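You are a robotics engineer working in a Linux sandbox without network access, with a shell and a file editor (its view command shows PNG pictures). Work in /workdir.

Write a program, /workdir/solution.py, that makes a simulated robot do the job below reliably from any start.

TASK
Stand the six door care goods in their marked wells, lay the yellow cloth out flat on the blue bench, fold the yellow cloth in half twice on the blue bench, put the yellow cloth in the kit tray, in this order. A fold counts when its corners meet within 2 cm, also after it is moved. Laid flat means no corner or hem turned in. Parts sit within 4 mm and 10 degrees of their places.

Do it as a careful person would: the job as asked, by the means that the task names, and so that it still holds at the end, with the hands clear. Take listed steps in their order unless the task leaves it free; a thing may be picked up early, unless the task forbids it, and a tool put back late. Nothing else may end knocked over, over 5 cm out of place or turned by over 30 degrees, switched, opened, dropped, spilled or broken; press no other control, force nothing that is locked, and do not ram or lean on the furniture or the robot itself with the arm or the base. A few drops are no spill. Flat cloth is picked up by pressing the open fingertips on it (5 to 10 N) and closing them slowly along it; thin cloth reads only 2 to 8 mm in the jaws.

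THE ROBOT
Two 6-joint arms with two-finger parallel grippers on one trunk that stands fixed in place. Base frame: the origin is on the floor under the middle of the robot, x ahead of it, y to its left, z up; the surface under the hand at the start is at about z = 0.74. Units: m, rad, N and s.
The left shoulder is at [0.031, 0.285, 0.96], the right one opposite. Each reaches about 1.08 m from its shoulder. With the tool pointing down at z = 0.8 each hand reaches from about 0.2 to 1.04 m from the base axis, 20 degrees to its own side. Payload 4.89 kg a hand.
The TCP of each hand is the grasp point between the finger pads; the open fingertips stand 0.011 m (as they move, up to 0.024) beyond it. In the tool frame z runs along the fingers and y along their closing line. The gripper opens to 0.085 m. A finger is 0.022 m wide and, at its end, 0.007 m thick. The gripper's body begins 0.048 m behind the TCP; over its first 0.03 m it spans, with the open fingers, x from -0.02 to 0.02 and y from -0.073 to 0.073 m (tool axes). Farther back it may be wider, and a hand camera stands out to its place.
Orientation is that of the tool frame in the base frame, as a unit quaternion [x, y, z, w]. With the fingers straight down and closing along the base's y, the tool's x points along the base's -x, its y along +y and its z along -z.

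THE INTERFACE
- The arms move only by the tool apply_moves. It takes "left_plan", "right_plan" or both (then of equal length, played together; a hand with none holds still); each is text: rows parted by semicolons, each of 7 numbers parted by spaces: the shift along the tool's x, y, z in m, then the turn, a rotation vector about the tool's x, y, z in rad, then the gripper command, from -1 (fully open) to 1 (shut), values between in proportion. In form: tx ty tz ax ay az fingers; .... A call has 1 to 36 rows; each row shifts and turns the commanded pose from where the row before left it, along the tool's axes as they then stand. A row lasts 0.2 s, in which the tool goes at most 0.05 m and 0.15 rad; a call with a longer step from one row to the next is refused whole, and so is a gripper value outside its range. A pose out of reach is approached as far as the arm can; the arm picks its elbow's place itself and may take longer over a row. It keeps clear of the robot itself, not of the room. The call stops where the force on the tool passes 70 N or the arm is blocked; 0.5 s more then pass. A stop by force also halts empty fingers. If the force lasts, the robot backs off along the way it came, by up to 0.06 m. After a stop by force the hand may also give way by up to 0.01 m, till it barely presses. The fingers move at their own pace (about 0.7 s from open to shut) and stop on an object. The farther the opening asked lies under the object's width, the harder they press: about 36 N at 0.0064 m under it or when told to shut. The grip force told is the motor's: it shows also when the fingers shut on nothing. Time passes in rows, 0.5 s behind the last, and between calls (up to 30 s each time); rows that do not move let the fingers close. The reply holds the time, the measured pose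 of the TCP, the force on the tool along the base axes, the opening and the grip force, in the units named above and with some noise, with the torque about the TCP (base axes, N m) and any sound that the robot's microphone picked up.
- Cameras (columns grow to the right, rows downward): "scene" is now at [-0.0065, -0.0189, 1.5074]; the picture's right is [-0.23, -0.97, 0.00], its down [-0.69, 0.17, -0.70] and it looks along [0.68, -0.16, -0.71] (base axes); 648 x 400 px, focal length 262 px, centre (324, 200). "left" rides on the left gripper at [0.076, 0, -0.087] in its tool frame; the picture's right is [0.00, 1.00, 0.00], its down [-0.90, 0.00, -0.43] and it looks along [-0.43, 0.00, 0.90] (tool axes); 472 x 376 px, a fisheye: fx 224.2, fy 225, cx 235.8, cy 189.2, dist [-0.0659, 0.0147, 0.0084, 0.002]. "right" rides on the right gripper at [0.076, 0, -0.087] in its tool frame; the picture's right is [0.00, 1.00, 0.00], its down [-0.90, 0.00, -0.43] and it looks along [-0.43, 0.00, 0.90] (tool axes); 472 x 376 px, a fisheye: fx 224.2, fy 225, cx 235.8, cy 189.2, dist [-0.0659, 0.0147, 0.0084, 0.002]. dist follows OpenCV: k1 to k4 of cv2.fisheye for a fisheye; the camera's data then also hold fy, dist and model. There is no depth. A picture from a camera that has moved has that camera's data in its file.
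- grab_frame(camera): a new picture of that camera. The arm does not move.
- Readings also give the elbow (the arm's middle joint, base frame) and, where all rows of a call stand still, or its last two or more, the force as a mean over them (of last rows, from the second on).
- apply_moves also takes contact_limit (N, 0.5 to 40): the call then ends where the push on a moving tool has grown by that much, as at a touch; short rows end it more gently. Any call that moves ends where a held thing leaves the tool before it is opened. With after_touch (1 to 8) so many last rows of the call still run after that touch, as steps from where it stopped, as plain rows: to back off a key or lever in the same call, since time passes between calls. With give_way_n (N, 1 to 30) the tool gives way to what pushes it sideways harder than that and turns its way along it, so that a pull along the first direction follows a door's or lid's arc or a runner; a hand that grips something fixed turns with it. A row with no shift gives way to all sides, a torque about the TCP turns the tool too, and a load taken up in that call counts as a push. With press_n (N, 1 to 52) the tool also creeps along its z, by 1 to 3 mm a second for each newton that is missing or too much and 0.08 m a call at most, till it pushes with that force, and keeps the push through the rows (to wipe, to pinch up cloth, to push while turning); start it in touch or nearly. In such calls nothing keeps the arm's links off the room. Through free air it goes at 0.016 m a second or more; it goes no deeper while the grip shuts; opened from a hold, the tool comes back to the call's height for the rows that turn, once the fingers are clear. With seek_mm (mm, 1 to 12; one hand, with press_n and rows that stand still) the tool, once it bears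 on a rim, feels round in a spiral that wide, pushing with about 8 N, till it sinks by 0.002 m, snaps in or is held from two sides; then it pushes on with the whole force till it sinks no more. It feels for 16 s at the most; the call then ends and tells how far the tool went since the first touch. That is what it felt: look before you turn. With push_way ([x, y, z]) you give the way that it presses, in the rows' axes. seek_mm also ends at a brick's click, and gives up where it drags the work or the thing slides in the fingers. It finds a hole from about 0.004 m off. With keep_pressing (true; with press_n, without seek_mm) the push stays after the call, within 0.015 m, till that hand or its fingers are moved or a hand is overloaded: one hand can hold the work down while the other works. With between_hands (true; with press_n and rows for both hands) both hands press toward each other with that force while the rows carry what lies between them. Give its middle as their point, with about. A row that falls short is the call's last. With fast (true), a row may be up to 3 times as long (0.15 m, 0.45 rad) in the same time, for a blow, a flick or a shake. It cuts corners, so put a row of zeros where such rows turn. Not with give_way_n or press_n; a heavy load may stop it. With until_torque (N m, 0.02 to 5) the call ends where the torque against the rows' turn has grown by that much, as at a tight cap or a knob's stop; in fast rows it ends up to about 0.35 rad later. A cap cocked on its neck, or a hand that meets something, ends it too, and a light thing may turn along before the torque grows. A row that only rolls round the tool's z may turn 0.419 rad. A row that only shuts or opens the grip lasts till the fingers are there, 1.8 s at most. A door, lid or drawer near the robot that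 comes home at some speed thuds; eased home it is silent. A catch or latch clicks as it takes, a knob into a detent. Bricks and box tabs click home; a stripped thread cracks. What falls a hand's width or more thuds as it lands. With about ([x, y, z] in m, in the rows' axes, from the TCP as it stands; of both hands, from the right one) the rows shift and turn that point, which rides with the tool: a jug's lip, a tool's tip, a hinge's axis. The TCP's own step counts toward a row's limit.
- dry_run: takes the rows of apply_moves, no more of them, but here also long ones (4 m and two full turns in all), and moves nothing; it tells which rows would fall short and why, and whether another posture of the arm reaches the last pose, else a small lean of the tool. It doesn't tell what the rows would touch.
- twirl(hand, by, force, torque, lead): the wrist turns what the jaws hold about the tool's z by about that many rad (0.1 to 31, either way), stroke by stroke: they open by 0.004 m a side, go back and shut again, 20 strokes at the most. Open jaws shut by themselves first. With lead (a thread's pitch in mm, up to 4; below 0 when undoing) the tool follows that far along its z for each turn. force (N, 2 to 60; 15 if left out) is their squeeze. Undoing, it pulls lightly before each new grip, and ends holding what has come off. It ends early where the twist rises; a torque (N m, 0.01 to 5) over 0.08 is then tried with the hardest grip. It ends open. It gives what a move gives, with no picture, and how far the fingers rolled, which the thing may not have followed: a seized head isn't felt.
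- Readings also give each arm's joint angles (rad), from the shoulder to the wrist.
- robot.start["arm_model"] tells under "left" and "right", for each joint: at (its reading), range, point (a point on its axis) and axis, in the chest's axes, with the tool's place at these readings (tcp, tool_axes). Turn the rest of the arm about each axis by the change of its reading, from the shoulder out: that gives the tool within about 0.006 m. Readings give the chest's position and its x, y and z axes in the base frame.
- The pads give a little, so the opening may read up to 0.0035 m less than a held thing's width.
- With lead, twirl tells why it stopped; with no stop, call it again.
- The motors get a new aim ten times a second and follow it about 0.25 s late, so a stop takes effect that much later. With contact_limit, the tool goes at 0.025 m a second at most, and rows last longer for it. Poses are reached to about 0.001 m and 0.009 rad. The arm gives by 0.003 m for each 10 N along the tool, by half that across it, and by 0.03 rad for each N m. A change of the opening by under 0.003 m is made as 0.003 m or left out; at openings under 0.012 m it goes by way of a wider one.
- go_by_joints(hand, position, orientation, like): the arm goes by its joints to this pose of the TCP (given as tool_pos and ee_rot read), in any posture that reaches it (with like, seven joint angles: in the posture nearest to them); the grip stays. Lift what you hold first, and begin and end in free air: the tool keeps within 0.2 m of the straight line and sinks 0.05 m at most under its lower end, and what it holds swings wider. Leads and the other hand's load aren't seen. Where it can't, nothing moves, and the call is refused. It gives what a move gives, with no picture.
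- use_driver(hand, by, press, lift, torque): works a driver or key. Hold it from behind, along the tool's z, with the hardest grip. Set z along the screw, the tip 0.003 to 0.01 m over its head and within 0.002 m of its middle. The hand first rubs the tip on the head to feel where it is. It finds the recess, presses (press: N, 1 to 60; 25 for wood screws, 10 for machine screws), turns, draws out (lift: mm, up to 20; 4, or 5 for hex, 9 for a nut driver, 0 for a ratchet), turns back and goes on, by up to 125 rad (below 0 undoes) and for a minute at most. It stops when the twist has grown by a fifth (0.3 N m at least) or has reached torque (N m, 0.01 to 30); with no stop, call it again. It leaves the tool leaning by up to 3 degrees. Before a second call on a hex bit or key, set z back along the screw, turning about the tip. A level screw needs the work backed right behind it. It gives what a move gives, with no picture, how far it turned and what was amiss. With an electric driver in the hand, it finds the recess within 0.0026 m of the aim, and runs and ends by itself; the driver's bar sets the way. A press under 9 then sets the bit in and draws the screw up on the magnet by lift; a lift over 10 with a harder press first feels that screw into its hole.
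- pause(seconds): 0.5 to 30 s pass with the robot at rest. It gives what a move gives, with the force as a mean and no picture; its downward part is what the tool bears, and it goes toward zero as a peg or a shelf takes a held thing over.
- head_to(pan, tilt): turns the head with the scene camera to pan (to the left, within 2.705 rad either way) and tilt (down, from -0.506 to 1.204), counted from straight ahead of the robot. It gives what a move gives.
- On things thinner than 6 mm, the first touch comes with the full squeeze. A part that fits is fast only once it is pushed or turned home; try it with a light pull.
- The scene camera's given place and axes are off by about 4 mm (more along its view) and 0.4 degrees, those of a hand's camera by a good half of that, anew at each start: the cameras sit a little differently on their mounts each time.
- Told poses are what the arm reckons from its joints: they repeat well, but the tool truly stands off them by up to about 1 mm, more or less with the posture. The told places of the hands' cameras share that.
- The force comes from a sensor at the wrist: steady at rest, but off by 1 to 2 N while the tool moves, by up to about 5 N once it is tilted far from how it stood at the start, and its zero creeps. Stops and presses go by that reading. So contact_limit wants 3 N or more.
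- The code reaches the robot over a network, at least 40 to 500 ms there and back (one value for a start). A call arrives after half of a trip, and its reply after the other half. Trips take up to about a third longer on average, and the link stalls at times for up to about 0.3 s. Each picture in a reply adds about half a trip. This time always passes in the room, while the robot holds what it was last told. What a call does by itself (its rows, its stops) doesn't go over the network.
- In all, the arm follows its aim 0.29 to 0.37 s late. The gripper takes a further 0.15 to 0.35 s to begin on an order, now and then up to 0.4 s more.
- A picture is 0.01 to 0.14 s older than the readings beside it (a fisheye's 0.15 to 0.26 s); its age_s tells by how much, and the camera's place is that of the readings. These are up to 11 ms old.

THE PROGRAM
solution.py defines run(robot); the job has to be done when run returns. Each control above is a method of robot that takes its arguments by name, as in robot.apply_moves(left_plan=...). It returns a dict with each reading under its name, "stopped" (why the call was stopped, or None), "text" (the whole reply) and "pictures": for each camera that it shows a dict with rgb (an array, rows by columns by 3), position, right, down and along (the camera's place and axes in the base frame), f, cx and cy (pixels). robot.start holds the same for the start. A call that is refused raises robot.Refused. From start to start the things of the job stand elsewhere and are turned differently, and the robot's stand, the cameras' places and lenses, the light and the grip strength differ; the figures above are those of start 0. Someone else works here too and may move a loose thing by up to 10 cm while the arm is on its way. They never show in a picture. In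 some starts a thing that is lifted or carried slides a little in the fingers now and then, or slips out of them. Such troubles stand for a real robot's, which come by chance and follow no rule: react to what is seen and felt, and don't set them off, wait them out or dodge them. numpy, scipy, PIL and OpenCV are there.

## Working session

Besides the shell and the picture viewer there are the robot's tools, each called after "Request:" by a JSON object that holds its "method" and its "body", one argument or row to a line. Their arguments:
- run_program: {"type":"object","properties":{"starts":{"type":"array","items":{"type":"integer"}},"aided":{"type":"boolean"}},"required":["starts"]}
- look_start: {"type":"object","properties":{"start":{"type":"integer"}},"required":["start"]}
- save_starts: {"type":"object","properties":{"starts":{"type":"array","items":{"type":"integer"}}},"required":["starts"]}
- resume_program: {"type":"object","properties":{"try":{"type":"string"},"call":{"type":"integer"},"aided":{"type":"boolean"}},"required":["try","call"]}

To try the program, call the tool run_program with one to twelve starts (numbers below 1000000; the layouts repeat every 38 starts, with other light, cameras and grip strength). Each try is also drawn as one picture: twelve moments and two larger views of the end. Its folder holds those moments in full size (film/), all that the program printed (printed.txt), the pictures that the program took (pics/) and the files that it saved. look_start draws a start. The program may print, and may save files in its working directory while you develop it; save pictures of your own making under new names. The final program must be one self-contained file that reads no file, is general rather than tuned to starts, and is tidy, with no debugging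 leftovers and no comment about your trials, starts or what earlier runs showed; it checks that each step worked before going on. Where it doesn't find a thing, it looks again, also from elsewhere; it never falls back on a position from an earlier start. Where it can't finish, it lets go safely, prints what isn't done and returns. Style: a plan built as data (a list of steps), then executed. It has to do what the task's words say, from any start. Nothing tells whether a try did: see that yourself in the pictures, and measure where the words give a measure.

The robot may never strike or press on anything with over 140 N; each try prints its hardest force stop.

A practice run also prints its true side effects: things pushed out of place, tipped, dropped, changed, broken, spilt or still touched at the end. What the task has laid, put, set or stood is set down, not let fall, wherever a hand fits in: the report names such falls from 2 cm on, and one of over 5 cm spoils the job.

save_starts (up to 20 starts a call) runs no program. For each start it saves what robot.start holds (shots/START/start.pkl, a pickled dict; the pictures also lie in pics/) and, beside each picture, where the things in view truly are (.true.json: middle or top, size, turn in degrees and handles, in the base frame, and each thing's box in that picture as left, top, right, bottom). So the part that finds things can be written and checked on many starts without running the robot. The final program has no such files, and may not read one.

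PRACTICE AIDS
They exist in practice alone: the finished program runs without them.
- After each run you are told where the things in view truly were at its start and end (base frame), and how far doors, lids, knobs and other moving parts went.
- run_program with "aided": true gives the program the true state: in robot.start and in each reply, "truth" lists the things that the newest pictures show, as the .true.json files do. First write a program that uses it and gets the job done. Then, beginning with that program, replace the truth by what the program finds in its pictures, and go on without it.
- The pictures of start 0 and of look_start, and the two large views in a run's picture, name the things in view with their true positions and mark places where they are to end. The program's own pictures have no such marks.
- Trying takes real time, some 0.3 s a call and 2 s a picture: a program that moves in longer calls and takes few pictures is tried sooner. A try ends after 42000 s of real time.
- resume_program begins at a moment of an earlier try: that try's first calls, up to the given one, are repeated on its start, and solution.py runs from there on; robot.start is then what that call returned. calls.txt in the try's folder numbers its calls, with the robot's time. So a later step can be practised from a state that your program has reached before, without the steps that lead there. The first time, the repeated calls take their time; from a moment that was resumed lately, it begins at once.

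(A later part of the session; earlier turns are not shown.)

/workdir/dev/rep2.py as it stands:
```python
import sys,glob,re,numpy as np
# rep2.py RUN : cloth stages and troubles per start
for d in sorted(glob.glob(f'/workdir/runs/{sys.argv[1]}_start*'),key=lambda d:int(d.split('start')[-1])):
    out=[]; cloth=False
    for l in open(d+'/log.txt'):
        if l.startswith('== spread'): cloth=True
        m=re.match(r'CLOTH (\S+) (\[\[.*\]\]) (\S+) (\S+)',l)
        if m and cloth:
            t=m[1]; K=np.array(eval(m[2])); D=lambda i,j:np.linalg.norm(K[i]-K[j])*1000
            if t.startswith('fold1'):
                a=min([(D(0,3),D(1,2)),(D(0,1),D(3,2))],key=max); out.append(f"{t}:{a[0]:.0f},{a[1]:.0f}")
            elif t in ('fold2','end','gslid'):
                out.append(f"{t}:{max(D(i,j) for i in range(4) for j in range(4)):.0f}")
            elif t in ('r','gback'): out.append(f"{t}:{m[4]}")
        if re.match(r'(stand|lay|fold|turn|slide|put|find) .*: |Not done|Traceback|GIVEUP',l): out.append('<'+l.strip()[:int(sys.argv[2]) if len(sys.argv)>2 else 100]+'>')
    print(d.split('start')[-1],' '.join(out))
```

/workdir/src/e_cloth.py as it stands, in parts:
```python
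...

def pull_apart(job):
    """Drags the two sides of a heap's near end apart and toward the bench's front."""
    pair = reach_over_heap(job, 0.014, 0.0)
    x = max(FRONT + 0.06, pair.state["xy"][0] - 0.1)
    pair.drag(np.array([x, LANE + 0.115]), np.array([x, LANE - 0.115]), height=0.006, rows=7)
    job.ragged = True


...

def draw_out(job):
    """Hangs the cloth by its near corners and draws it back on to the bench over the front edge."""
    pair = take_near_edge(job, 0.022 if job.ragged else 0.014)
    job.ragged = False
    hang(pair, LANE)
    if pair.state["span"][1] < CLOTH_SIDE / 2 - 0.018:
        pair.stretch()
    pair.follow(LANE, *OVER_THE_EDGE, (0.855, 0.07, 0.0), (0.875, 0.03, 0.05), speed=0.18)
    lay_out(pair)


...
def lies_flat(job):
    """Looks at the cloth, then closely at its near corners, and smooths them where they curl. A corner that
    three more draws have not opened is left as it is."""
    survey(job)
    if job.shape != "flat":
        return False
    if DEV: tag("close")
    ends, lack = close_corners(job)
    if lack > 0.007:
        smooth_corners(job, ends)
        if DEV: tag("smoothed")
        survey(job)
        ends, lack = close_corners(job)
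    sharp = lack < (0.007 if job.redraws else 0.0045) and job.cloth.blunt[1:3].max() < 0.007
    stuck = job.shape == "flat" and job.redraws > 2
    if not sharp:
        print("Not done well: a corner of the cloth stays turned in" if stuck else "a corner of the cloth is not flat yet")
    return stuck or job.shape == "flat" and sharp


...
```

```bash
cd /workdir; export OMP_NUM_THREADS=1; for d in runs/052_start*; do echo "${d##*start}: $(grep -E '^(ACT|SHIFT|FORCED|NATURAL|fold the|turn the|put the|lay the|slide the|a corner|Not|Trace)' $d/log.txt | sed 's/ACT //;s/pull_apart/P/;s/draw_out/D/;s/a corner of the cloth is not flat yet/corner/;s/fold the cloth in half: the hem sits askew in the jaws//;s/ redraw//' | cut -c1-70 | tr '\n' '|')"; done; python dev/scoop2.py 052 | sed 's/g   top[^|]*| //g'; python dev/rep2.py 052 2>/dev/null | cut -c1-200 | head -30
```

```text
764: P|D|D|SHIFT [ 16. -21.] -2.5|FORCED||SHIFT [ 20. -20.] 0.0|
765: P|D|D|SHIFT [ 23. -16.] 3.5|FORCED||SHIFT [ 21. -19.] 1.0|
770: P|D|D|SHIFT [ 15. -21.] -3.0|FORCED||SHIFT [ 19. -19.] 0.0|
773: P|D|D|SHIFT [ 15. -18.] -1.5|FORCED||SHIFT [ 20. -19.] 0.5|
787: P|D|D|SHIFT [ 11. -18.] -3.5|FORCED||SHIFT [ 15. -19.] -2.0|
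789: P|D|D|SHIFT [ 18. -21.] -1.5|FORCED||SHIFT [ 19. -20.] -0.5|
791: P|D|D|SHIFT [ 21. -19.] 1.0|FORCED||SHIFT [ 22. -18.] 2.0|
794: P|D|D|fold the cloth in half: a hand has missed the cloth or a layer of it|SHIFT [26. -9.] 8.5|NATURAL||SHIFT [ 19. -19.] 0.0|
825: P|D|lay the cloth out flat: stopped in row 8 (left hand): the held thing l|D|D|SHIFT [ 19. -20.] -0.5|FORCED||SHIFT [ 22. -18.] 2.0|
827: P|D|D|SHIFT [ 20. -19.] 0.5|FORCED||SHIFT [ 22. -17.] 2.5|
834: P|D|D|SHIFT [ 12. -22.] -5.0|FORCED||SHIFT [ 20. -15.] 2.5|
863: P|D|D|SHIFT [ 18. -18.] 0.0|FORCED||SHIFT [ 19. -19.] 0.0|
052 764 gf1 top  3 L(-11,-13)>( 12, 12,w17) R(-13, -8)>( 15, 17,w17) | gf1 top  6 L(-19,-10)>(  7, 13,w17) R(-18,-14)>(  6, 16,w17)
052 765 gf1 top  4 L(-10,-17)>(  6, 13,w16) R(-16,-13)>(  9, 18,w16) | gf1 top  7 L(-20,-10)>(  6, 13,w16) R(-15,-23)>(  1, 17,w16)
052 770 gf1 top  4 L( -9,-15)>( 11, 13,w16) R(-13,-10)>( 13, 16,w16) | gf1 top  4 L(-20,-10)>(  6, 13,w16) R(-18,-16)>(  4, 16,w16)
052 773 gf1 top  3 L(-15,-14)>(  7, 15,w16) R(-16, -9)>( 11, 14,w16) | gf1 top  4 L(-18,-11)>(  7, 14,w16) R(-19,-18)>(  3, 14,w16)
052 787 gf1 top  4 L( -9,-15)>( 28, 12,w16) R(-15, -7)>( 11, 13,w16) | gf1 top 12 L(-19, -7)>(  9, 14,w16) R(-19,-11)>(  6, 15,w16)
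052 789 gf1 top  3 L( -6,-16)>( 16, 16,w16) R(-14,-11)>( 11, 18,w16) | gf1 top 12 L(-18,-12)>(  6, 11,w16) R(-18,-17)>(  4, 18,w16)
052 791 gf1 top  6 L( -7,-16)>( 15, 18,w15) R(-17, -8)>( 11, 14,w15) | gf1 top 12 L(-17,-10)>(  7, 15,w15) R(-18,-19)>(  2, 15,w15)
052 794 gf1 top  5 L( -6,-15)>( 20, 12,w 0) R(-14,-11)>( 11, 13,w16) | gf1 top  3 L( -7,-17)>( 11, 25,w16) R(-16,-11)>(  4,  1,w16) | gf1 top 11 L(-14,-26)>(  0, 11,w16) R(-13,-26)>(  2, 16,w16)
052 825 gf1 top  4 L(-11,-14)>(  9, 12,w16) R(-19, -7)>(  8, 15,w16) | gf1 top  6 L(-19,-10)>(  8, 14,w16) R(-19,-13)>(  6, 15,w16)
052 827 gf1 top  3 L( -8,-14)>( 11, 13,w15) R(-14,-13)>(  8, 16,w15) | gf1 top  6 L(-18,-14)>(  6, 15,w15) R(-18,-18)>(  3, 15,w15)
052 834 gf1 top  4 L( -8,-14)>( 11,  7,w16) R(-13, -6)>( 15, 18,w16) | gf1 top  9 L(-18,-11)>(  7, 12,w16) R(-17,-12)>(  7, 18,w16)
052 863 gf1 top  4 L(-11,-14)>( 10, 20,w17) R(-17, -7)>( 12, 13,w17) | gf1 top  6 L(-20,-11)>(  7, 15,w17) R(-20,-15)>(  4, 14,w17)
764 r:0.71 r:0.83 r:1.0 <fold the cloth in half: the hem sits askew in the jaws> fold1:2,5 fold1t:4,4 fold2:5 gslid:5 end:5
765 r:0.57 r:0.9 r:1.0 <fold the cloth in half: the hem sits askew in the jaws> fold1:6,4 fold1t:6,1 fold2:7 gslid:7 end:7
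770 r:0.64 r:0.85 r:1.0 <fold the cloth in half: the hem sits askew in the jaws> fold1:4,5 fold1t:3,4 fold2:8 gslid:6 end:6
773 r:0.55 r:0.84 r:1.0 <fold the cloth in half: the hem sits askew in the jaws> fold1:3,6 fold1t:2,5 fold2:9 gslid:6 end:6
787 r:0.66 r:0.79 r:1.0 <fold the cloth in half: the hem sits askew in the jaws> fold1:3,2 fold1t:5,1 fold2:8 gslid:6 end:6
789 r:0.57 r:0.9 r:0.99 <fold the cloth in half: the hem sits askew in the jaws> fold1:4,4 fold1t:2,2 fold2:4 gslid:5 end:5
791 r:0.54 r:0.83 r:0.99 <fold the cloth in half: the hem sits askew in the jaws> fold1:1,3 fold1t:17,1 fold2:7 gslid:9 end:9
794 r:0.58 r:0.9 r:0.98 <fold the cloth in half: a hand has missed the cloth or a layer of it> gback:0.98 <fold the cloth in half: the hem sits askew in the jaws> fold1:4,2 fold1t:7,1 fold2:4 gslid:5 
825 r:0.69 <lay the cloth out flat: stopped in row 8 (left hand): the held thing left the tool; the commanded po> r:0.81 r:1.0 <fold the cloth in half: the hem sits askew in the jaws> fold1:5,5 fold1t
827 r:0.6 r:0.9 r:1.0 <fold the cloth in half: the hem sits askew in the jaws> fold1:6,4 fold1t:1,2 fold2:6 gslid:5 end:5
834 r:0.56 r:0.83 r:0.99 <fold the cloth in half: the hem sits askew in the jaws> fold1:3,3 fold1t:2,3 fold2:6 gslid:5 end:5
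863 r:0.68 r:0.87 r:0.99 <fold the cloth in half: the hem sits askew in the jaws> fold1:5,4 fold1t:3,3 fold2:8 gslid:5 end:5
```

```bash
cd /workdir && ls && cat final.sh build.sh
```

```text
__pycache__
build.sh
dev
final.sh
pics
runs
shots
solution.py
src
start0
summ.py
#!/bin/sh
# final build: the sources without their DEV lines
cat src/a_view.py src/b_rig.py src/c_find.py src/d_goods.py src/e_cloth.py src/f_plan.py | grep -v "^ *if DEV:" > "${1:-solution.py}"
python -m py_compile "${1:-solution.py}"
#!/bin/sh
# dev build: ./build.sh [extra files]
cat src/a_view.py src/b_rig.py src/c_find.py src/d_goods.py src/e_cloth.py src/f_plan.py dev/debug.py "$@" > solution.py
python -m py_compile solution.py
```

```bash
cd /workdir && wc -l src/* && cat src/e_cloth.py
```

```text
   92 src/a_view.py
  110 src/b_rig.py
  245 src/c_find.py
  399 src/d_goods.py
  542 src/e_cloth.py
   65 src/f_plan.py
 1453 total


CLOTH_SIDE = 0.292
FOLDED = {"wide": (0.5, 1), "long": (1, 0.5), "quarter": (0.5, 0.5)}    # depth and width, in sides
FULL_BITE = {1: 0.001, 2: 0.0017, 4: 0.00255}   # the least that the jaws read where they hold so many layers well
HEM = FRONT + 0.014     # where a fold's hems come to lie
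SIDEWAYS = 1.15     # the lean at which the jaws take an edge
OVER_THE_EDGE = (0.565, 0.33, 0), (0.565, 0.20, 0), (0.70, 0.08, 0)


class Outline:
    """The cloth's silhouette on a level plane."""
    STEP = 0.001

    def __init__(self, view, z, window=(0.53, 1.09, -0.66, 0.40), least=0.004, beside=None):
        points = grid(*window, z, self.STEP)
        rgb = cv2.GaussianBlur(view.sample(points), (0, 0), 1.0)
        yellow = is_yellow(rgb) | (view.sample(points, view.pale_yellow) > 0.5) & (points[..., 0] > FRONT + 0.004)
        if beside:
            yellow &= ~ndimage.binary_dilation(beside.ground(points) > BENCH, iterations=15)
        labels, count = ndimage.label(ndimage.binary_closing(ndimage.binary_opening(yellow, iterations=2), iterations=4))
        if not count:
            raise Trouble("the cloth is not in view")
        core = labels == 1 + np.argmax(np.bincount(labels.ravel())[1:])
        inner, outer = ndimage.binary_erosion(core, iterations=3), ~ndimage.binary_dilation(core, iterations=8)
        tint = rgb @ [0.5, 0.5, -1]
        halfway = sum(tint[tuple(ndimage.distance_transform_edt(~zone, return_distances=False, return_indices=True))]
                      for zone in (inner, outer)) / 2
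        mask = ndimage.binary_fill_holes(ndimage.binary_dilation(inner, iterations=8, mask=tint > halfway))
        self.inside, self.depths = points[mask][:, :2], ndimage.distance_transform_edt(mask)[mask] * self.STEP
        self.area = len(self.inside) * self.STEP ** 2 / CLOTH_SIDE ** 2
        if self.area < least:
            raise Trouble("the cloth is not in view")
        self.middle = self.inside.mean(0)
        rim = max(cv2.findContours(mask.astype(np.uint8), cv2.RETR_EXTERNAL, cv2.CHAIN_APPROX_NONE)[0], key=len)[:, 0]
        self.rim = points[rim[:, 1], rim[:, 0], :2]
        self.fit_sides()

    def fit_sides(self):
        """Corners run near left, far left, far right, near right; side k goes from corner k to the next."""
        self.tips = np.array([self.rim[np.argmax(self.rim @ way)] for way in ((-1, 1), (1, 1), (1, -1), (-1, -1))])
        lines, self.waves = [], []
        for k in range(4):
            a, b = self.tips[k], self.tips[(k + 1) % 4]
            along = (self.rim - a) @ (b - a) / max((b - a) @ (b - a), 1e-9)
            out = across(unit(b - a + 1e-9))
            edge = self.rim[(abs(along - 0.5) < 0.42) & ((self.rim - self.middle) @ out > 0)]
            edge = edge if len(edge) > 5 else np.array([a, b])
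            line = cv2.fitLine(np.float32(edge * 1000), cv2.DIST_HUBER, 2, 0.01, 0.01).ravel().astype(float)
            normal = across(line[:2])
            lines.append((normal, normal @ line[2:] / 1000))
            self.waves.append(np.abs(edge @ normal - lines[-1][1]).max())
        self.corners = np.array([np.linalg.lstsq([lines[k - 1][0], lines[k][0]], [lines[k - 1][1], lines[k][1]], rcond=None)[0]
                                 for k in range(4)])
        self.lengths = np.linalg.norm(np.roll(self.corners, -1, 0) - self.corners, axis=1)
        self.blunt = np.array([np.linalg.norm(self.rim - c, axis=1).min() for c in self.corners])

    def shape(self, slack=1.0):
        if self.area > 1 - 0.015 * slack and self.lengths.min() > CLOTH_SIDE - 0.008 * slack and self.blunt.max() < 0.015:
            return "flat"
        for name, sides in FOLDED.items():
            if np.allclose(self.lengths / CLOTH_SIDE, 2 * sides, atol=0.1) and self.blunt.max() < 0.02 and max(self.waves) < 0.015:
                return name
        return "loose"

    def is_heap(self):
        return self.area < 0.42 or np.linalg.norm(self.tips[0] - self.tips[3]) < 0.15

    def has_side_turned_in(self):
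        return self.lengths[[0, 2]].min() > CLOTH_SIDE - 0.025 and self.lengths[[1, 3]].max() < CLOTH_SIDE - 0.015

    def near_corners(self):
        """Left and right. A flat cloth's are placed by its whole square, a sharp one by its sides, a ragged one by its tip."""
        if self.shape(1.5) == "flat":
            a, b, c, d = self.corners
            half = unit(a + b - c - d + across(b + c - a - d)) * CLOTH_SIDE / 2
            return [self.corners.mean(0) + across(half) + s * half for s in (1, -1)]
        return [self.corners[k] if np.linalg.norm(self.corners[k] - self.tips[k]) < 0.006 else self.tips[k] for k in (0, 3)]

    def end_spots(self, inset):
        """Left and right: the outermost places of a heap's near end that lie this far inside it and clear of the leaflet."""
        x, y = self.inside.T
        inner = self.inside[(self.depths > inset) & (x < np.interp(y, (0, 0.08), (0.86, 0.79)))]
        way = unit(inner[inner[:, 0] < inner[:, 0].min() + 0.04].mean(0) - self.middle - 0.05 * X[:2])
        end = inner[inner @ way > (inner @ way).max() - 0.05]
        return np.array([end[np.argmax(end @ (way + 1.5 * side))] for side in (-across(way), across(way))])


def find_cloth(view, z, tray):
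    """The cloth beside the tray, or else in it."""
    try:
        return Outline(view, z, least=0.08, beside=tray)
    except Trouble:
        return Outline(view, z, least=0.08)


def on_bench(spots, margin):
    return np.maximum(spots, (FRONT + margin, -np.inf))


def check_grip(rig, least=0.0006):
    if min(rig.width(h) for h in HANDS) < least:
        raise Trouble("a hand has missed the cloth or a layer of it")


class Pair:
    """Both hands side by side. xy is the middle between the fingertips, span runs from there to the left ones.

    height counts from the bench, lean points the fingers ahead, splay leans each wrist away from the other,
    turn swings the whole pair to the left, and alike puts both cameras on the left instead of outside.
    """

    def __init__(self, rig, left, right, **state):
        self.rig = rig
        self.bite = 0.0     # how far from the hem's edge the fingertips hold it
        span = (np.asarray(left) - right) / 2
        self.state = dict(xy=np.asarray(left) - span, span=span, height=0.13, lean=0.0, splay=(0.0, 0.0),
                          turn=0.0, alike=False, gap=0.0) | state

    @staticmethod
    def pose(hand, xy, span, height, lean, splay, turn, alike, gap):
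        line = at(heading(np.clip(np.arctan2(span[1], span[0]), 1.15, np.pi - 1.15) + turn))
        out = SIDE[hand] * line
        tilt = Rot.from_rotvec(-lean * line) * Rot.from_rotvec(np.cross(Z, out) * splay[hand == "right"])
        camera = line if alike else out
        R = tilt.as_matrix() @ np.column_stack([camera, np.cross(camera, Z), -Z])
        tips = at(xy, BENCH + height) + SIDE[hand] * Rot.from_euler("z", turn).apply(at(span))
        return tips - R[:, 2] * tip_reach(gap), R, gap

    def go(self, *stations, **options):
        ways = {h: [] for h in HANDS}
        for station in stations:
            self.state.update(station)
            for h in HANDS:
                ways[h].append(self.pose(h, **self.state))
        return self.rig.move(ways, **options)

    def follow(self, y, *stations, **options):
        """Stations given as (x, height, lean)."""
        self.go(*[dict(xy=(x, y), height=height, lean=lean) for x, height, lean in stations], **options)

    def set_gap(self, gap):
        self.rig.set_gap(HANDS, gap)
        self.state["gap"] = gap

    def squared(self, slack=0.001):
        """The span that the hands have now, turned along y."""
        left, right = (p + R[:, 2] * tip_reach(0) for p, R in (self.rig.pose(h) for h in HANDS))
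        return Y[:2] * (np.linalg.norm((left - right)[:2]) / 2 - slack)

    def pinch(self):
        """Presses the open fingertips on the cloth and closes them slowly."""
        self.go(dict(height=0.05), dict(height=0.01))
        self.rig.hold_still(HANDS, 4, press_n=7)
        self.rig.hold_still(HANDS, 4, gap=0.0, press_n=7)
        self.state["gap"] = 0.0
        for hand in HANDS:
            if self.rig.now[hand + "_grasp_force"] < 12:
                self.rig.set_gap([hand], self.rig.width(hand) + 0.004)
                self.rig.set_gap([hand], 0.0)
        check_grip(self.rig)

    def drag(self, left, right, height=0.002, rows=3):
        """Presses the shut fingertips on the cloth and slides them to these places."""
        self.go(dict(gap=0.0), dict(height=0.03))
        self.go(dict(height=height), speed=0.1)
        press = dict(press_n=4, push_way=(-self.rig.aim["right"][1][2]).round(3).tolist())
        self.rig.hold_still(HANDS, rows, **press)
        self.rig.move({h: [(self.rig.aim[h][0] + at(goal - self.state["xy"] - SIDE[h] * self.state["span"]),)]
                       for h, goal in zip(HANDS, (left, right))}, speed=0.06, **press)
        self.go(dict(xy=(left + right) / 2, span=(left - right) / 2, height=0.05))

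    def scoop(self, overhang, comb):
        """Lifts the hem that droops over the bench's edge with the lower fingers, on an arc, and shuts the jaws on it.
        Half shut, they first run outward along it by comb, which lays curled corners out."""
        y, span, face = self.state["xy"][1], self.state["span"], FRONT - 0.0025 - 0.011 * np.sin(max(self.state["splay"]))

        def lower_tip(back, height, gap=0.06):
            return dict(xy=(face - back + gap / 2 * np.cos(SIDEWAYS), y), height=height + gap / 2 * np.sin(SIDEWAYS),
                        span=span - comb * Y[:2], gap=gap, lean=SIDEWAYS)

        self.go(dict(xy=(FRONT - 0.03, y), height=0.13, lean=0.5, gap=0.06), lower_tip(0.045, 0.05), lower_tip(0.045, -0.034))
        for back in (0.0035, 0.007, 0.009):
            arc = max(back, min(overhang - 0.01, 0.008))
            self.go(lower_tip(0.02, -0.034), lower_tip(0, -0.034), speed=0.1)
            self.go(lower_tip(0, -0.02), lower_tip(arc, -0.006), lower_tip(arc, 0), lower_tip(back, 0.004), speed=0.05)
            if DEV: PEEK("gup")
            self.go(lower_tip(back, 0.004, 0.014), rows=7)
            if comb:
                self.set_gap(0.007)
                self.go(dict(span=span), speed=0.02)
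            self.set_gap(0.0)
            if max(self.rig.width(h) for h in HANDS) < 0.0065 or back > 0.008:
                break
            self.set_gap(0.06)
        self.bite = self.state["xy"][0] - FRONT + overhang - 0.002

    def stretch(self):
        """Pulls the held edge taut."""
        self.go(dict(span=(CLOTH_SIDE / 2 + 0.04) * Y[:2]), contact_limit=3)
        check_grip(self.rig)
        span = self.squared(0.003)
        self.state.update(span=span, splay=(0, 0) if span[1] > 0.1 else (0.25, 0.25))

    def loosen(self, gap):
        self.set_gap(max(gap, *(self.rig.width(h) + 0.008 for h in HANDS)))

    def slide_off(self, gap, outward):
        """Opens a little and slides the hands apart, off the cloth, so that their pulls on it cancel."""
        self.loosen(gap)
        self.go(dict(span=self.state["span"] + outward * Y[:2], height=self.state["height"] + 0.007), speed=0.06)

    def withdraw(self, gap=0.04):
        """Draws the fingers back along their length, opens them to this gap and lifts them."""
        self.rig.move({h: [(self.rig.aim[h][0] - 0.05 * self.rig.aim[h][1][:, 2],)] for h in HANDS}, speed=0.12)
        self.set_gap(gap)
        self.rig.move({h: [(self.rig.aim[h][0] + 0.05 * Z,)] for h in HANDS})


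def lies_in_tray(job):
    return np.linalg.norm(job.cloth.middle - job.tray.point(*Tray.BAY)[:2]) < 0.035


def survey(job, x=0.76, y=LANE, top=0.001, height=0.29):
    """Looks at the cloth from above this place, or from where it turns out to be, and notes its shape."""
    rig = job.rig
    for elsewhere in (LANE - 0.24, LANE + 0.08, LANE):
        rig.move({"left": [(np.array([0.60, LANE + 0.27, 0.96]), upright(-np.pi / 2), 0.05)],
                  "right": [(np.array([x, y, BENCH + height]), upright(np.pi / 2), OPEN)]})
        view = rig.look("right")
        with suppress(Trouble):
            job.cloth = find_cloth(view, BENCH + top, job.tray)
            if DEV: show(job.cloth)
            elsewhere = min(job.cloth.middle[1], LANE + 0.08)
            if abs(elsewhere - y) < 0.11:
                job.shape = job.shape if lies_in_tray(job) else job.cloth.shape(1 if job.attempt < 2 else 1.5)
                return job.cloth
        y = elsewhere
    raise Trouble("the cloth is not in view")


def expect(job, shape):
    if job.shape != shape:
        raise Trouble(f"the cloth lies {job.shape}, not {shape}")


def pinch_and_draw(pair):
    """Pinches the cloth, pulls the pinches apart and draws the cloth over the bench's front edge."""
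    pair.pinch()
    pair.go(dict(height=0.08), dict(xy=(0.68, LANE), height=0.33, span=pair.squared()), dict(turn=0.0))
    pair.stretch()
    pair.follow(LANE, *OVER_THE_EDGE, (0.87, 0.04, 0.15), (0.87, 0.02, 0.15), speed=0.2)
    pair.loosen(0.03)
    pair.withdraw(OPEN)


def reach_over_heap(job, inset, gap):
    """Brings the hands over two places near a heap's end, with room left between the fingers."""
    above = np.clip(job.cloth.middle + [-0.04, 0.04], (0.62, -0.3), (0.82, 0.0))
    spots = survey(job, *above, top=0.012, height=0.24).end_spots(inset + 0.003 * (job.pulls % 3))
    pair = Pair(job.rig, *on_bench(spots, 0.02), splay=(0.35, 0.35), gap=gap)
    xy, span = pair.state["xy"], np.maximum(pair.state["span"] - 0.01 * Y[:2], (-np.inf, 0.021))
    pair.go(dict(xy=np.minimum(xy, (0.75, np.inf)), span=(span[1] + 0.07) * Y[:2]), dict(xy=xy, span=span))
    job.pulls += 1
    return pair


def pull_apart(job):
    """Drags the two sides of a heap's near end apart and toward the bench's front."""
    pair = reach_over_heap(job, 0.014, 0.0)
    x = max(FRONT + 0.06, pair.state["xy"][0] - 0.1)
    pair.drag(np.array([x, LANE + 0.115]), np.array([x, LANE - 0.115]), height=0.006, rows=7)
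    job.ragged = True


def lift_heap(job):
    """Lets a heap that does not come apart fall open by its own weight."""
    pair = reach_over_heap(job, 0.014, 0.045)
    pair.go(dict(span=np.maximum(pair.state["span"] + 0.007 * Y[:2], (-np.inf, 0.023))))
    pinch_and_draw(pair)


def draw_by_side(job):
    """Takes the cloth by its right side, so that hems turned in at the sides come to lie near and far."""
    far, front = job.cloth.corners[2:]
    line = unit(front - far)
    spots = front - 0.022 * line - 0.028 * across(line), far + 0.022 * line - 0.028 * across(line)
    pair = Pair(job.rig, *spots, splay=(0.15, 0.0), turn=np.pi / 2, alike=True, gap=0.045)
    pair.state["span"] = -across(pair.state["span"])
    pair.go(dict(xy=(0.72, LANE), height=0.2, turn=0.0), dict(xy=np.mean(spots, 0), height=0.13, turn=np.pi / 2))
    pinch_and_draw(pair)


def lane_for(half):
    """Where a cloth of this half width is worked on."""
    return LANE + max(0, CLOTH_SIDE / 2 - half) / 2


def take_near_edge(job, overhang, layers=1, alike=False):
    """Drags the near edge out over the bench's front edge and takes it there by its ends."""
    left, right = job.cloth.near_corners()
    overhang += 0.003 * (job.attempt % 3)
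    half, line = np.linalg.norm(left - right) / 2, unit(left - right)
    inward, splay = -across(line) * (overhang + 0.016), 0.22 * (half < 0.105)
    pair = Pair(job.rig, *on_bench([left + inward - 0.018 * line, right + inward + 0.018 * line], 0.01), splay=(splay, splay))
    y = np.clip(pair.state["xy"][1], lane_for(half) - 0.015, lane_for(half) + 0.015)
    pair.drag(*[np.array([FRONT + 0.014, y + s * (half - 0.018)]) for s in (1, -1)])
    if DEV: DEV("gdrag")
    pair.state.update(span=(half - 0.015) * Y[:2], alike=alike)
    pair.scoop(overhang, 0.014 * (layers == 1 and half > 0.12))
    if DEV: print("BITE", pair.bite, pair.state["xy"][0]); DEV("gbit")
    check_grip(job.rig, FULL_BITE[layers])
    return pair


def hang(pair, y):
    pair.follow(y, (0.60, 0.09, 0.9), (0.70, 0.33, 0.0))
    check_grip(pair.rig)


def lay_out(pair):
    """Lets go of the drawn cloth's far hem and wipes it down."""
    check_grip(pair.rig)
    pair.loosen(0.016)
    pair.follow(LANE, (0.908, 0.018, 0.25), speed=0.08)
    pair.go(dict(gap=0.04, height=0.04), dict(xy=(0.86, LANE), height=0.12))


def draw_out(job):
    """Hangs the cloth by its near corners and draws it back on to the bench over the front edge."""
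    pair = take_near_edge(job, 0.022 if job.ragged else 0.014)
    job.ragged = False
    hang(pair, LANE)
    if pair.state["span"][1] < CLOTH_SIDE / 2 - 0.018:
        pair.stretch()
    pair.follow(LANE, *OVER_THE_EDGE, (0.855, 0.07, 0.0), (0.875, 0.03, 0.05), speed=0.18)
    lay_out(pair)


def close_corners(job):
    """Looks at the near corners from straight above. Gives where they begin and how much the blunter one lacks."""
    left, right = job.cloth.near_corners()
    Pair(job.rig, left - 0.035 * Y[:2], right + 0.035 * Y[:2], height=0.11, gap=0.05).go({})
    ends, lacks = [], []
    for hand, k, (x, y) in zip(HANDS, (0, 3), (left, right)):
        window = x - 0.03, x + 0.075, *sorted((y + 0.03 * SIDE[hand], y - 0.075 * SIDE[hand]))
        part = Outline(job.rig.look(hand), BENCH + 0.001, window)
        ends.append(part.corners[k] + part.blunt[k] * unit(job.cloth.middle - part.corners[k]))
        lacks.append(part.blunt[k])
    if DEV: print("CLOSE", np.round(ends, 4).tolist(), np.round(lacks, 4))
    return ends, max(lacks)


def smooth_corners(job, ends):
    """Strokes the near corners outward, just clear of the cloth; a rise on the way turns a flap up and over."""
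    def inside(distance, height):
        left, right = (end + distance * unit(job.cloth.middle - end) for end in ends)
        return dict(xy=(left + right) / 2, span=(left - right) / 2, height=height)

    pair = Pair(job.rig, *ends)
    pair.go(inside(0.035, 0.08), inside(0.035, 0.03))
    pair.go(inside(0.035, 0.006), speed=0.05)
    pair.go(inside(0.018, 0.006), inside(0.01, 0.009), inside(0, 0.006), inside(-0.012, 0.003), speed=0.02)
    pair.go(inside(-0.012, 0.08))


def lies_flat(job):
    """Looks at the cloth, then closely at its near corners, and smooths them where they curl. A corner that
    three more draws have not opened is left as it is."""
    survey(job)
    if job.shape != "flat":
        return False
    if DEV: tag("close")
    ends, lack = close_corners(job)
    if lack > 0.007:
        smooth_corners(job, ends)
        if DEV: tag("smoothed")
        survey(job)
        ends, lack = close_corners(job)
    sharp = lack < (0.007 if job.redraws else 0.0045) and job.cloth.blunt[1:3].max() < 0.007
    stuck = job.shape == "flat" and job.redraws > 2
    if not sharp:
        print("Not done well: a corner of the cloth stays turned in" if stuck else "a corner of the cloth is not flat yet")
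    return stuck or job.shape == "flat" and sharp


def remedy(job):
    if job.cloth.is_heap():
        return pull_apart if job.pulls % 5 < 4 else lift_heap
    return draw_by_side if job.cloth.has_side_turned_in() else draw_out


def spread(job):
    """Works on the cloth as its outline calls for, till it lies flat."""
    for _ in range(3):
        if lies_flat(job):
            return
        job.redraws += job.shape == "flat"
        if DEV: tag("g")
        if DEV: print('ACT', remedy(job).__name__)
        remedy(job)(job)
        if DEV: tag("r")
    if not lies_flat(job):
        raise Trouble("the cloth does not lie flat yet")


def draw_on(pair):
    """Hangs the cloth from the held hem and draws it just on to the bench."""
    y = lane_for(pair.state["span"][1] + 0.015)
    hang(pair, y)
    pair.follow(y, *OVER_THE_EDGE, (HEM + 0.2, 0.055, 0), speed=0.18)
    pair.follow(y, (HEM + CLOTH_SIDE - pair.bite - 0.015, 0.05, 0), speed=0.1)


def hem_shift(pair):
    """How far the drawn cloth lies to the left of the hands' middle, told by its side edges just behind the fingers."""
    (x, y), span, edges = pair.state["xy"], pair.state["span"][1], []
    for hand in HANDS:
        edge = y + SIDE[hand] * (span + 0.015)
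        with suppress(Trouble):
            window = x - 0.045, x - 0.025, edge - 0.07, edge + 0.07
            edge = SIDE[hand] * max(SIDE[hand] * Outline(pair.rig.look(hand), BENCH + 0.018, window, 0.001).inside[:, 1])
        edges.append(edge)
    if DEV: print("SHIFT", np.round((np.array(edges) - y) * 1000 - [span * 1000, -span * 1000], 1), round((np.mean(edges) - y) * 1000, 1))
    return np.mean(edges) - y


def double_over(pair):
    """Brings the drawn cloth's held hem back over the other. Gives that one's ends."""
    rig, span, y = pair.rig, pair.state["span"][1], pair.state["xy"][1]
    pair.follow(y, (HEM + 0.216, 0.10, 0.2), (HEM + 0.146, 0.12, 0.45), (HEM + 0.05, 0.06, 1.05), speed=0.12)
    check_grip(rig)
    below = []
    for hand, corner in zip(HANDS, (0, 3)):
        due = tip = np.array([HEM, y + SIDE[hand] * (span + 0.015)])
        with suppress(Trouble):
            tip = Outline(rig.look(hand), BENCH, (HEM - 0.03, HEM + 0.08, due[1] - 0.05, due[1] + 0.05)).tips[corner]
        if DEV: print("BELOW", tip, "due", due)
        below.append(due + np.clip(tip - due, -0.025, 0.025))
    return np.array(below)


def lay_hem(pair, left, right):
    """Lays the held hem down between these places and lets go."""
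    goal = (left + right) / 2 + pair.bite * X[:2]
    pair.go(dict(xy=goal + [0.015, 0], height=0.032, lean=1.1, span=unit(left - right) * pair.state["span"][1]),
            dict(xy=goal, height=0.021), speed=0.08)
    pair.loosen(0.012)
    pair.withdraw()
    pair.go(dict(xy=(0.6, LANE), height=0.18, span=0.14 * Y[:2], lean=0.0, splay=(0, 0)))


def first_fold(job):
    """Folds the cloth in half. Where its hem sits askew in the jaws, it is laid out again, with the other hem near."""
    if DEV: tag("gf1")
    pair = take_near_edge(job, 0.017)
    draw_on(pair)
    shift = hem_shift(pair)
    if DEV: shift = FORCE(job, shift)
    if abs(shift) > 0.0065 and job.attempt < 3:
        pair.follow(LANE, (0.875, 0.03, 0.05), speed=0.1)
        lay_out(pair)
        raise Trouble("the hem sits askew in the jaws")
    lay_hem(pair, *(double_over(pair) - [0.003, np.clip(shift, -0.015, 0.015)]))
    if DEV: tag("fold1")
    survey(job, 0.66, top=0.003)
    expect(job, "wide")


def turn_lengthwise(job):
    """Lifts the once folded cloth by its paired corners and lays it down with a short side along the front edge."""
    if DEV: tag("gturn")
    pair = take_near_edge(job, 0.017, layers=2, alike=True)
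    x, y = FRONT + pair.state["span"][1] + 0.02, LANE - 0.016
    pair.follow(pair.state["xy"][1], (0.60, 0.07, 0.9), (0.68, 0.18, 0.45), speed=0.18)
    pair.go(*[dict(xy=(x, y + 0.05 * k), turn=k * np.pi / 6) for k in (1, 2, 3)])
    check_grip(job.rig)
    pair.go(*[dict(xy=(x, y + back), height=height, lean=lean)
              for back, height, lean in ((0.15, 0.14, 0.45), (0.11, 0.115, 0.45), (0.05, 0.065, 0.5), (0, 0.018, 0.6))], speed=0.12)
    check_grip(job.rig)
    pair.slide_off(0.014, 0.03)
    pair.go(dict(xy=(x, y - 0.012), height=0.045, lean=0.2), speed=0.08)
    pair.go(dict(xy=(x, y + 0.02), height=0.14, gap=0.04, span=0.145 * Y[:2]), dict(xy=(0.68, LANE), height=0.18, turn=0.0, lean=0.0))
    if DEV: tag("fold1t")
    survey(job, 0.66, top=0.003)
    expect(job, "long")


def second_fold(job):
    """Folds by the free corners, on the right. A lower half that is too wide shows that its layers have shifted."""
    if DEV: tag("gf2")
    pair = take_near_edge(job, 0.018, layers=2)
    draw_on(pair)
    left, right = double_over(pair)
    if left[1] - right[1] > CLOTH_SIDE / 2 + 0.005:
        print("Not done well: the cloth's layers have shifted, so its corners may not meet")
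    lay_hem(pair, np.array([left[0], right[1] + CLOTH_SIDE / 2 - 0.002]), right)
    if DEV: tag("fold2")
    survey(job, 0.61, LANE + 0.04, top=0.004, height=0.2)
    expect(job, "quarter")


def stow(job):
    """Lifts the folded cloth by its corners and lays it in the tray's bay, the crease first."""
    if lies_in_tray(job):
        return
    if DEV: tag("gstow")
    pair = take_near_edge(job, 0.021, layers=4)
    pair.follow(pair.state["xy"][1], (0.60, 0.07, 0.9), (0.68, 0.2, 0.8), speed=0.15)
    x, y, _ = job.tray.point(*Tray.BAY)
    pair.follow(y, (x + 0.02, 0.2, 0.8), (x + 0.1, 0.18, 0.8), speed=0.15)
    check_grip(job.rig)
    pair.follow(y, (x + 0.1, 0.15, 0.8), (x + 0.06, 0.115, 0.7), (x - 0.005, 0.06, 0.6), (x - 0.055, 0.022, 0.6), speed=0.12)
    pair.slide_off(0.016, 0.027)
    if DEV: DEV("gslid")
    pair.withdraw()
    pair.go(dict(xy=(0.66, y + 0.13), height=0.18, span=0.12 * Y[:2], lean=0.3, splay=(0.1, 0)))
    if DEV: tag("end")
    survey(job, x, y, top=0.016, height=0.2)
    if not lies_in_tray(job):
        raise Trouble("the cloth does not lie in the tray")


def regain_cloth(job):
    """After a mishap: a cloth that hangs is drawn on to the bench, and a folded one that overhangs is dragged back."""
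    rig, was_loose = job.rig, job.shape == "loose"
    tips = [p + R[:, 2] * tip_reach(rig.gap[h]) for h in HANDS for p, R in [rig.pose(h)]]
    pair = Pair(rig, tips[0][:2], tips[1][:2], splay=(0.3, 0.3), alike=attitude(rig.pose("right")[1])[2] < np.pi / 4)
    if any(rig.gap[h] == 0 and rig.width(h) > 0.0006 and tip[2] > BENCH + 0.08 for h, tip in zip(HANDS, tips)):
        pair.go(dict(xy=(0.70, LANE), height=0.33, span=np.clip(pair.squared(), 0, 0.14)))
        pair.follow(LANE, *OVER_THE_EDGE, (0.87, 0.02, 0.15))
    if min(rig.aim[h][0][2] for h in HANDS) < BENCH + 0.15:
        with suppress(Trouble):
            pair.loosen(0.03)
            pair.withdraw()
    cloth = survey(job, 0.7)
    if not was_loose and cloth.inside[:, 0].min() < FRONT - 0.004 and cloth.tips[1:3, 0].max() < 0.895:
        if DEV: tag("gback")
        spots = cloth.tips[1:3] - [[0.025, 0.02], [0.025, -0.02]]
        splay = 0.22 * (spots[0, 1] - spots[1, 1] < 0.18)
        Pair(rig, *spots, splay=(splay, splay)).drag(*(spots + 0.036 * X[:2]))
        survey(job, 0.7)
```

```bash
cd /workdir && cat src/f_plan.py && cp -r src dev/src_053 && ./final.sh && grep -n "DEV\|KNOWN\|tag(\|PEEK\|FORCE" solution.py; awk 'length>135' solution.py; wc -l solution.py; python -m pyflakes solution.py 2>/dev/null
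```

```text
MISHAPS = (Trouble, ValueError, IndexError, cv2.error)     # the last three: a picture shows too little to measure


@dataclass(frozen=True)
class Step:
    name: str
    act: object
    recover: object = None  # what makes ready for another try
    tries: int = 3
    needs: str = None       # the cloth's shape that the step starts from


PLAN = [
    Step("find the tray's wells", find_wells),
    Step("find the goods", find_goods),
    *[Step(f"stand good {number} of 6 in its well", stand_next_good, regain_good, 8) for number in range(1, 7)],
    Step("slide the tray aside", make_room, let_go_of_tray, needs="loose"),
    Step("lay the cloth out flat", spread, regain_cloth, 7),
    Step("fold the cloth in half", first_fold, regain_cloth, 5, "flat"),
    Step("turn the cloth lengthwise", turn_lengthwise, regain_cloth, 4, "wide"),
    Step("fold the cloth in half again", second_fold, regain_cloth, 4, "long"),
    Step("slide the tray back", put_tray_back, let_go_of_tray, needs="quarter"),
    Step("put the cloth in the tray", stow, regain_cloth, 4, "quarter"),
]


def perform(job, step):
    """Tries a step till it is done or the cloth no longer lies as it needs. False where the tries run out."""
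    for job.attempt in range(step.tries):
        try:
            if DEV: tag(step.act.__name__.split("_")[-1])
            if job.attempt and step.recover:
                step.recover(job)
            if step.needs in (None, job.shape):
                step.act(job)
            return True
        except MISHAPS as trouble:
            print(f"{step.name}: {trouble}")
    with suppress(*MISHAPS):
        if step.recover:
            step.recover(job)
    return False


def let_go(job):
    """Puts down a good that is still held and lifts both hands clear."""
    with suppress(Trouble):
        if job.held is not None and holds_good(job):
            set_down(job)
    for hand in HANDS:
        with suppress(Trouble):
            job.rig.rise(hand, TRAVEL)


def run(robot):
    job, number, needs = Job(robot), 0, [step.needs for step in PLAN]
    for _ in range(len(PLAN) + 12):
        if number == len(PLAN) or not perform(job, PLAN[number]):
            break
        number = number + 1 if needs[number] in (None, job.shape) else needs.index(job.shape)
    if number < len(PLAN):
        print("Not done:", "; ".join(step.name for step in PLAN[number:]))
    let_go(job)
1412 solution.py
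```

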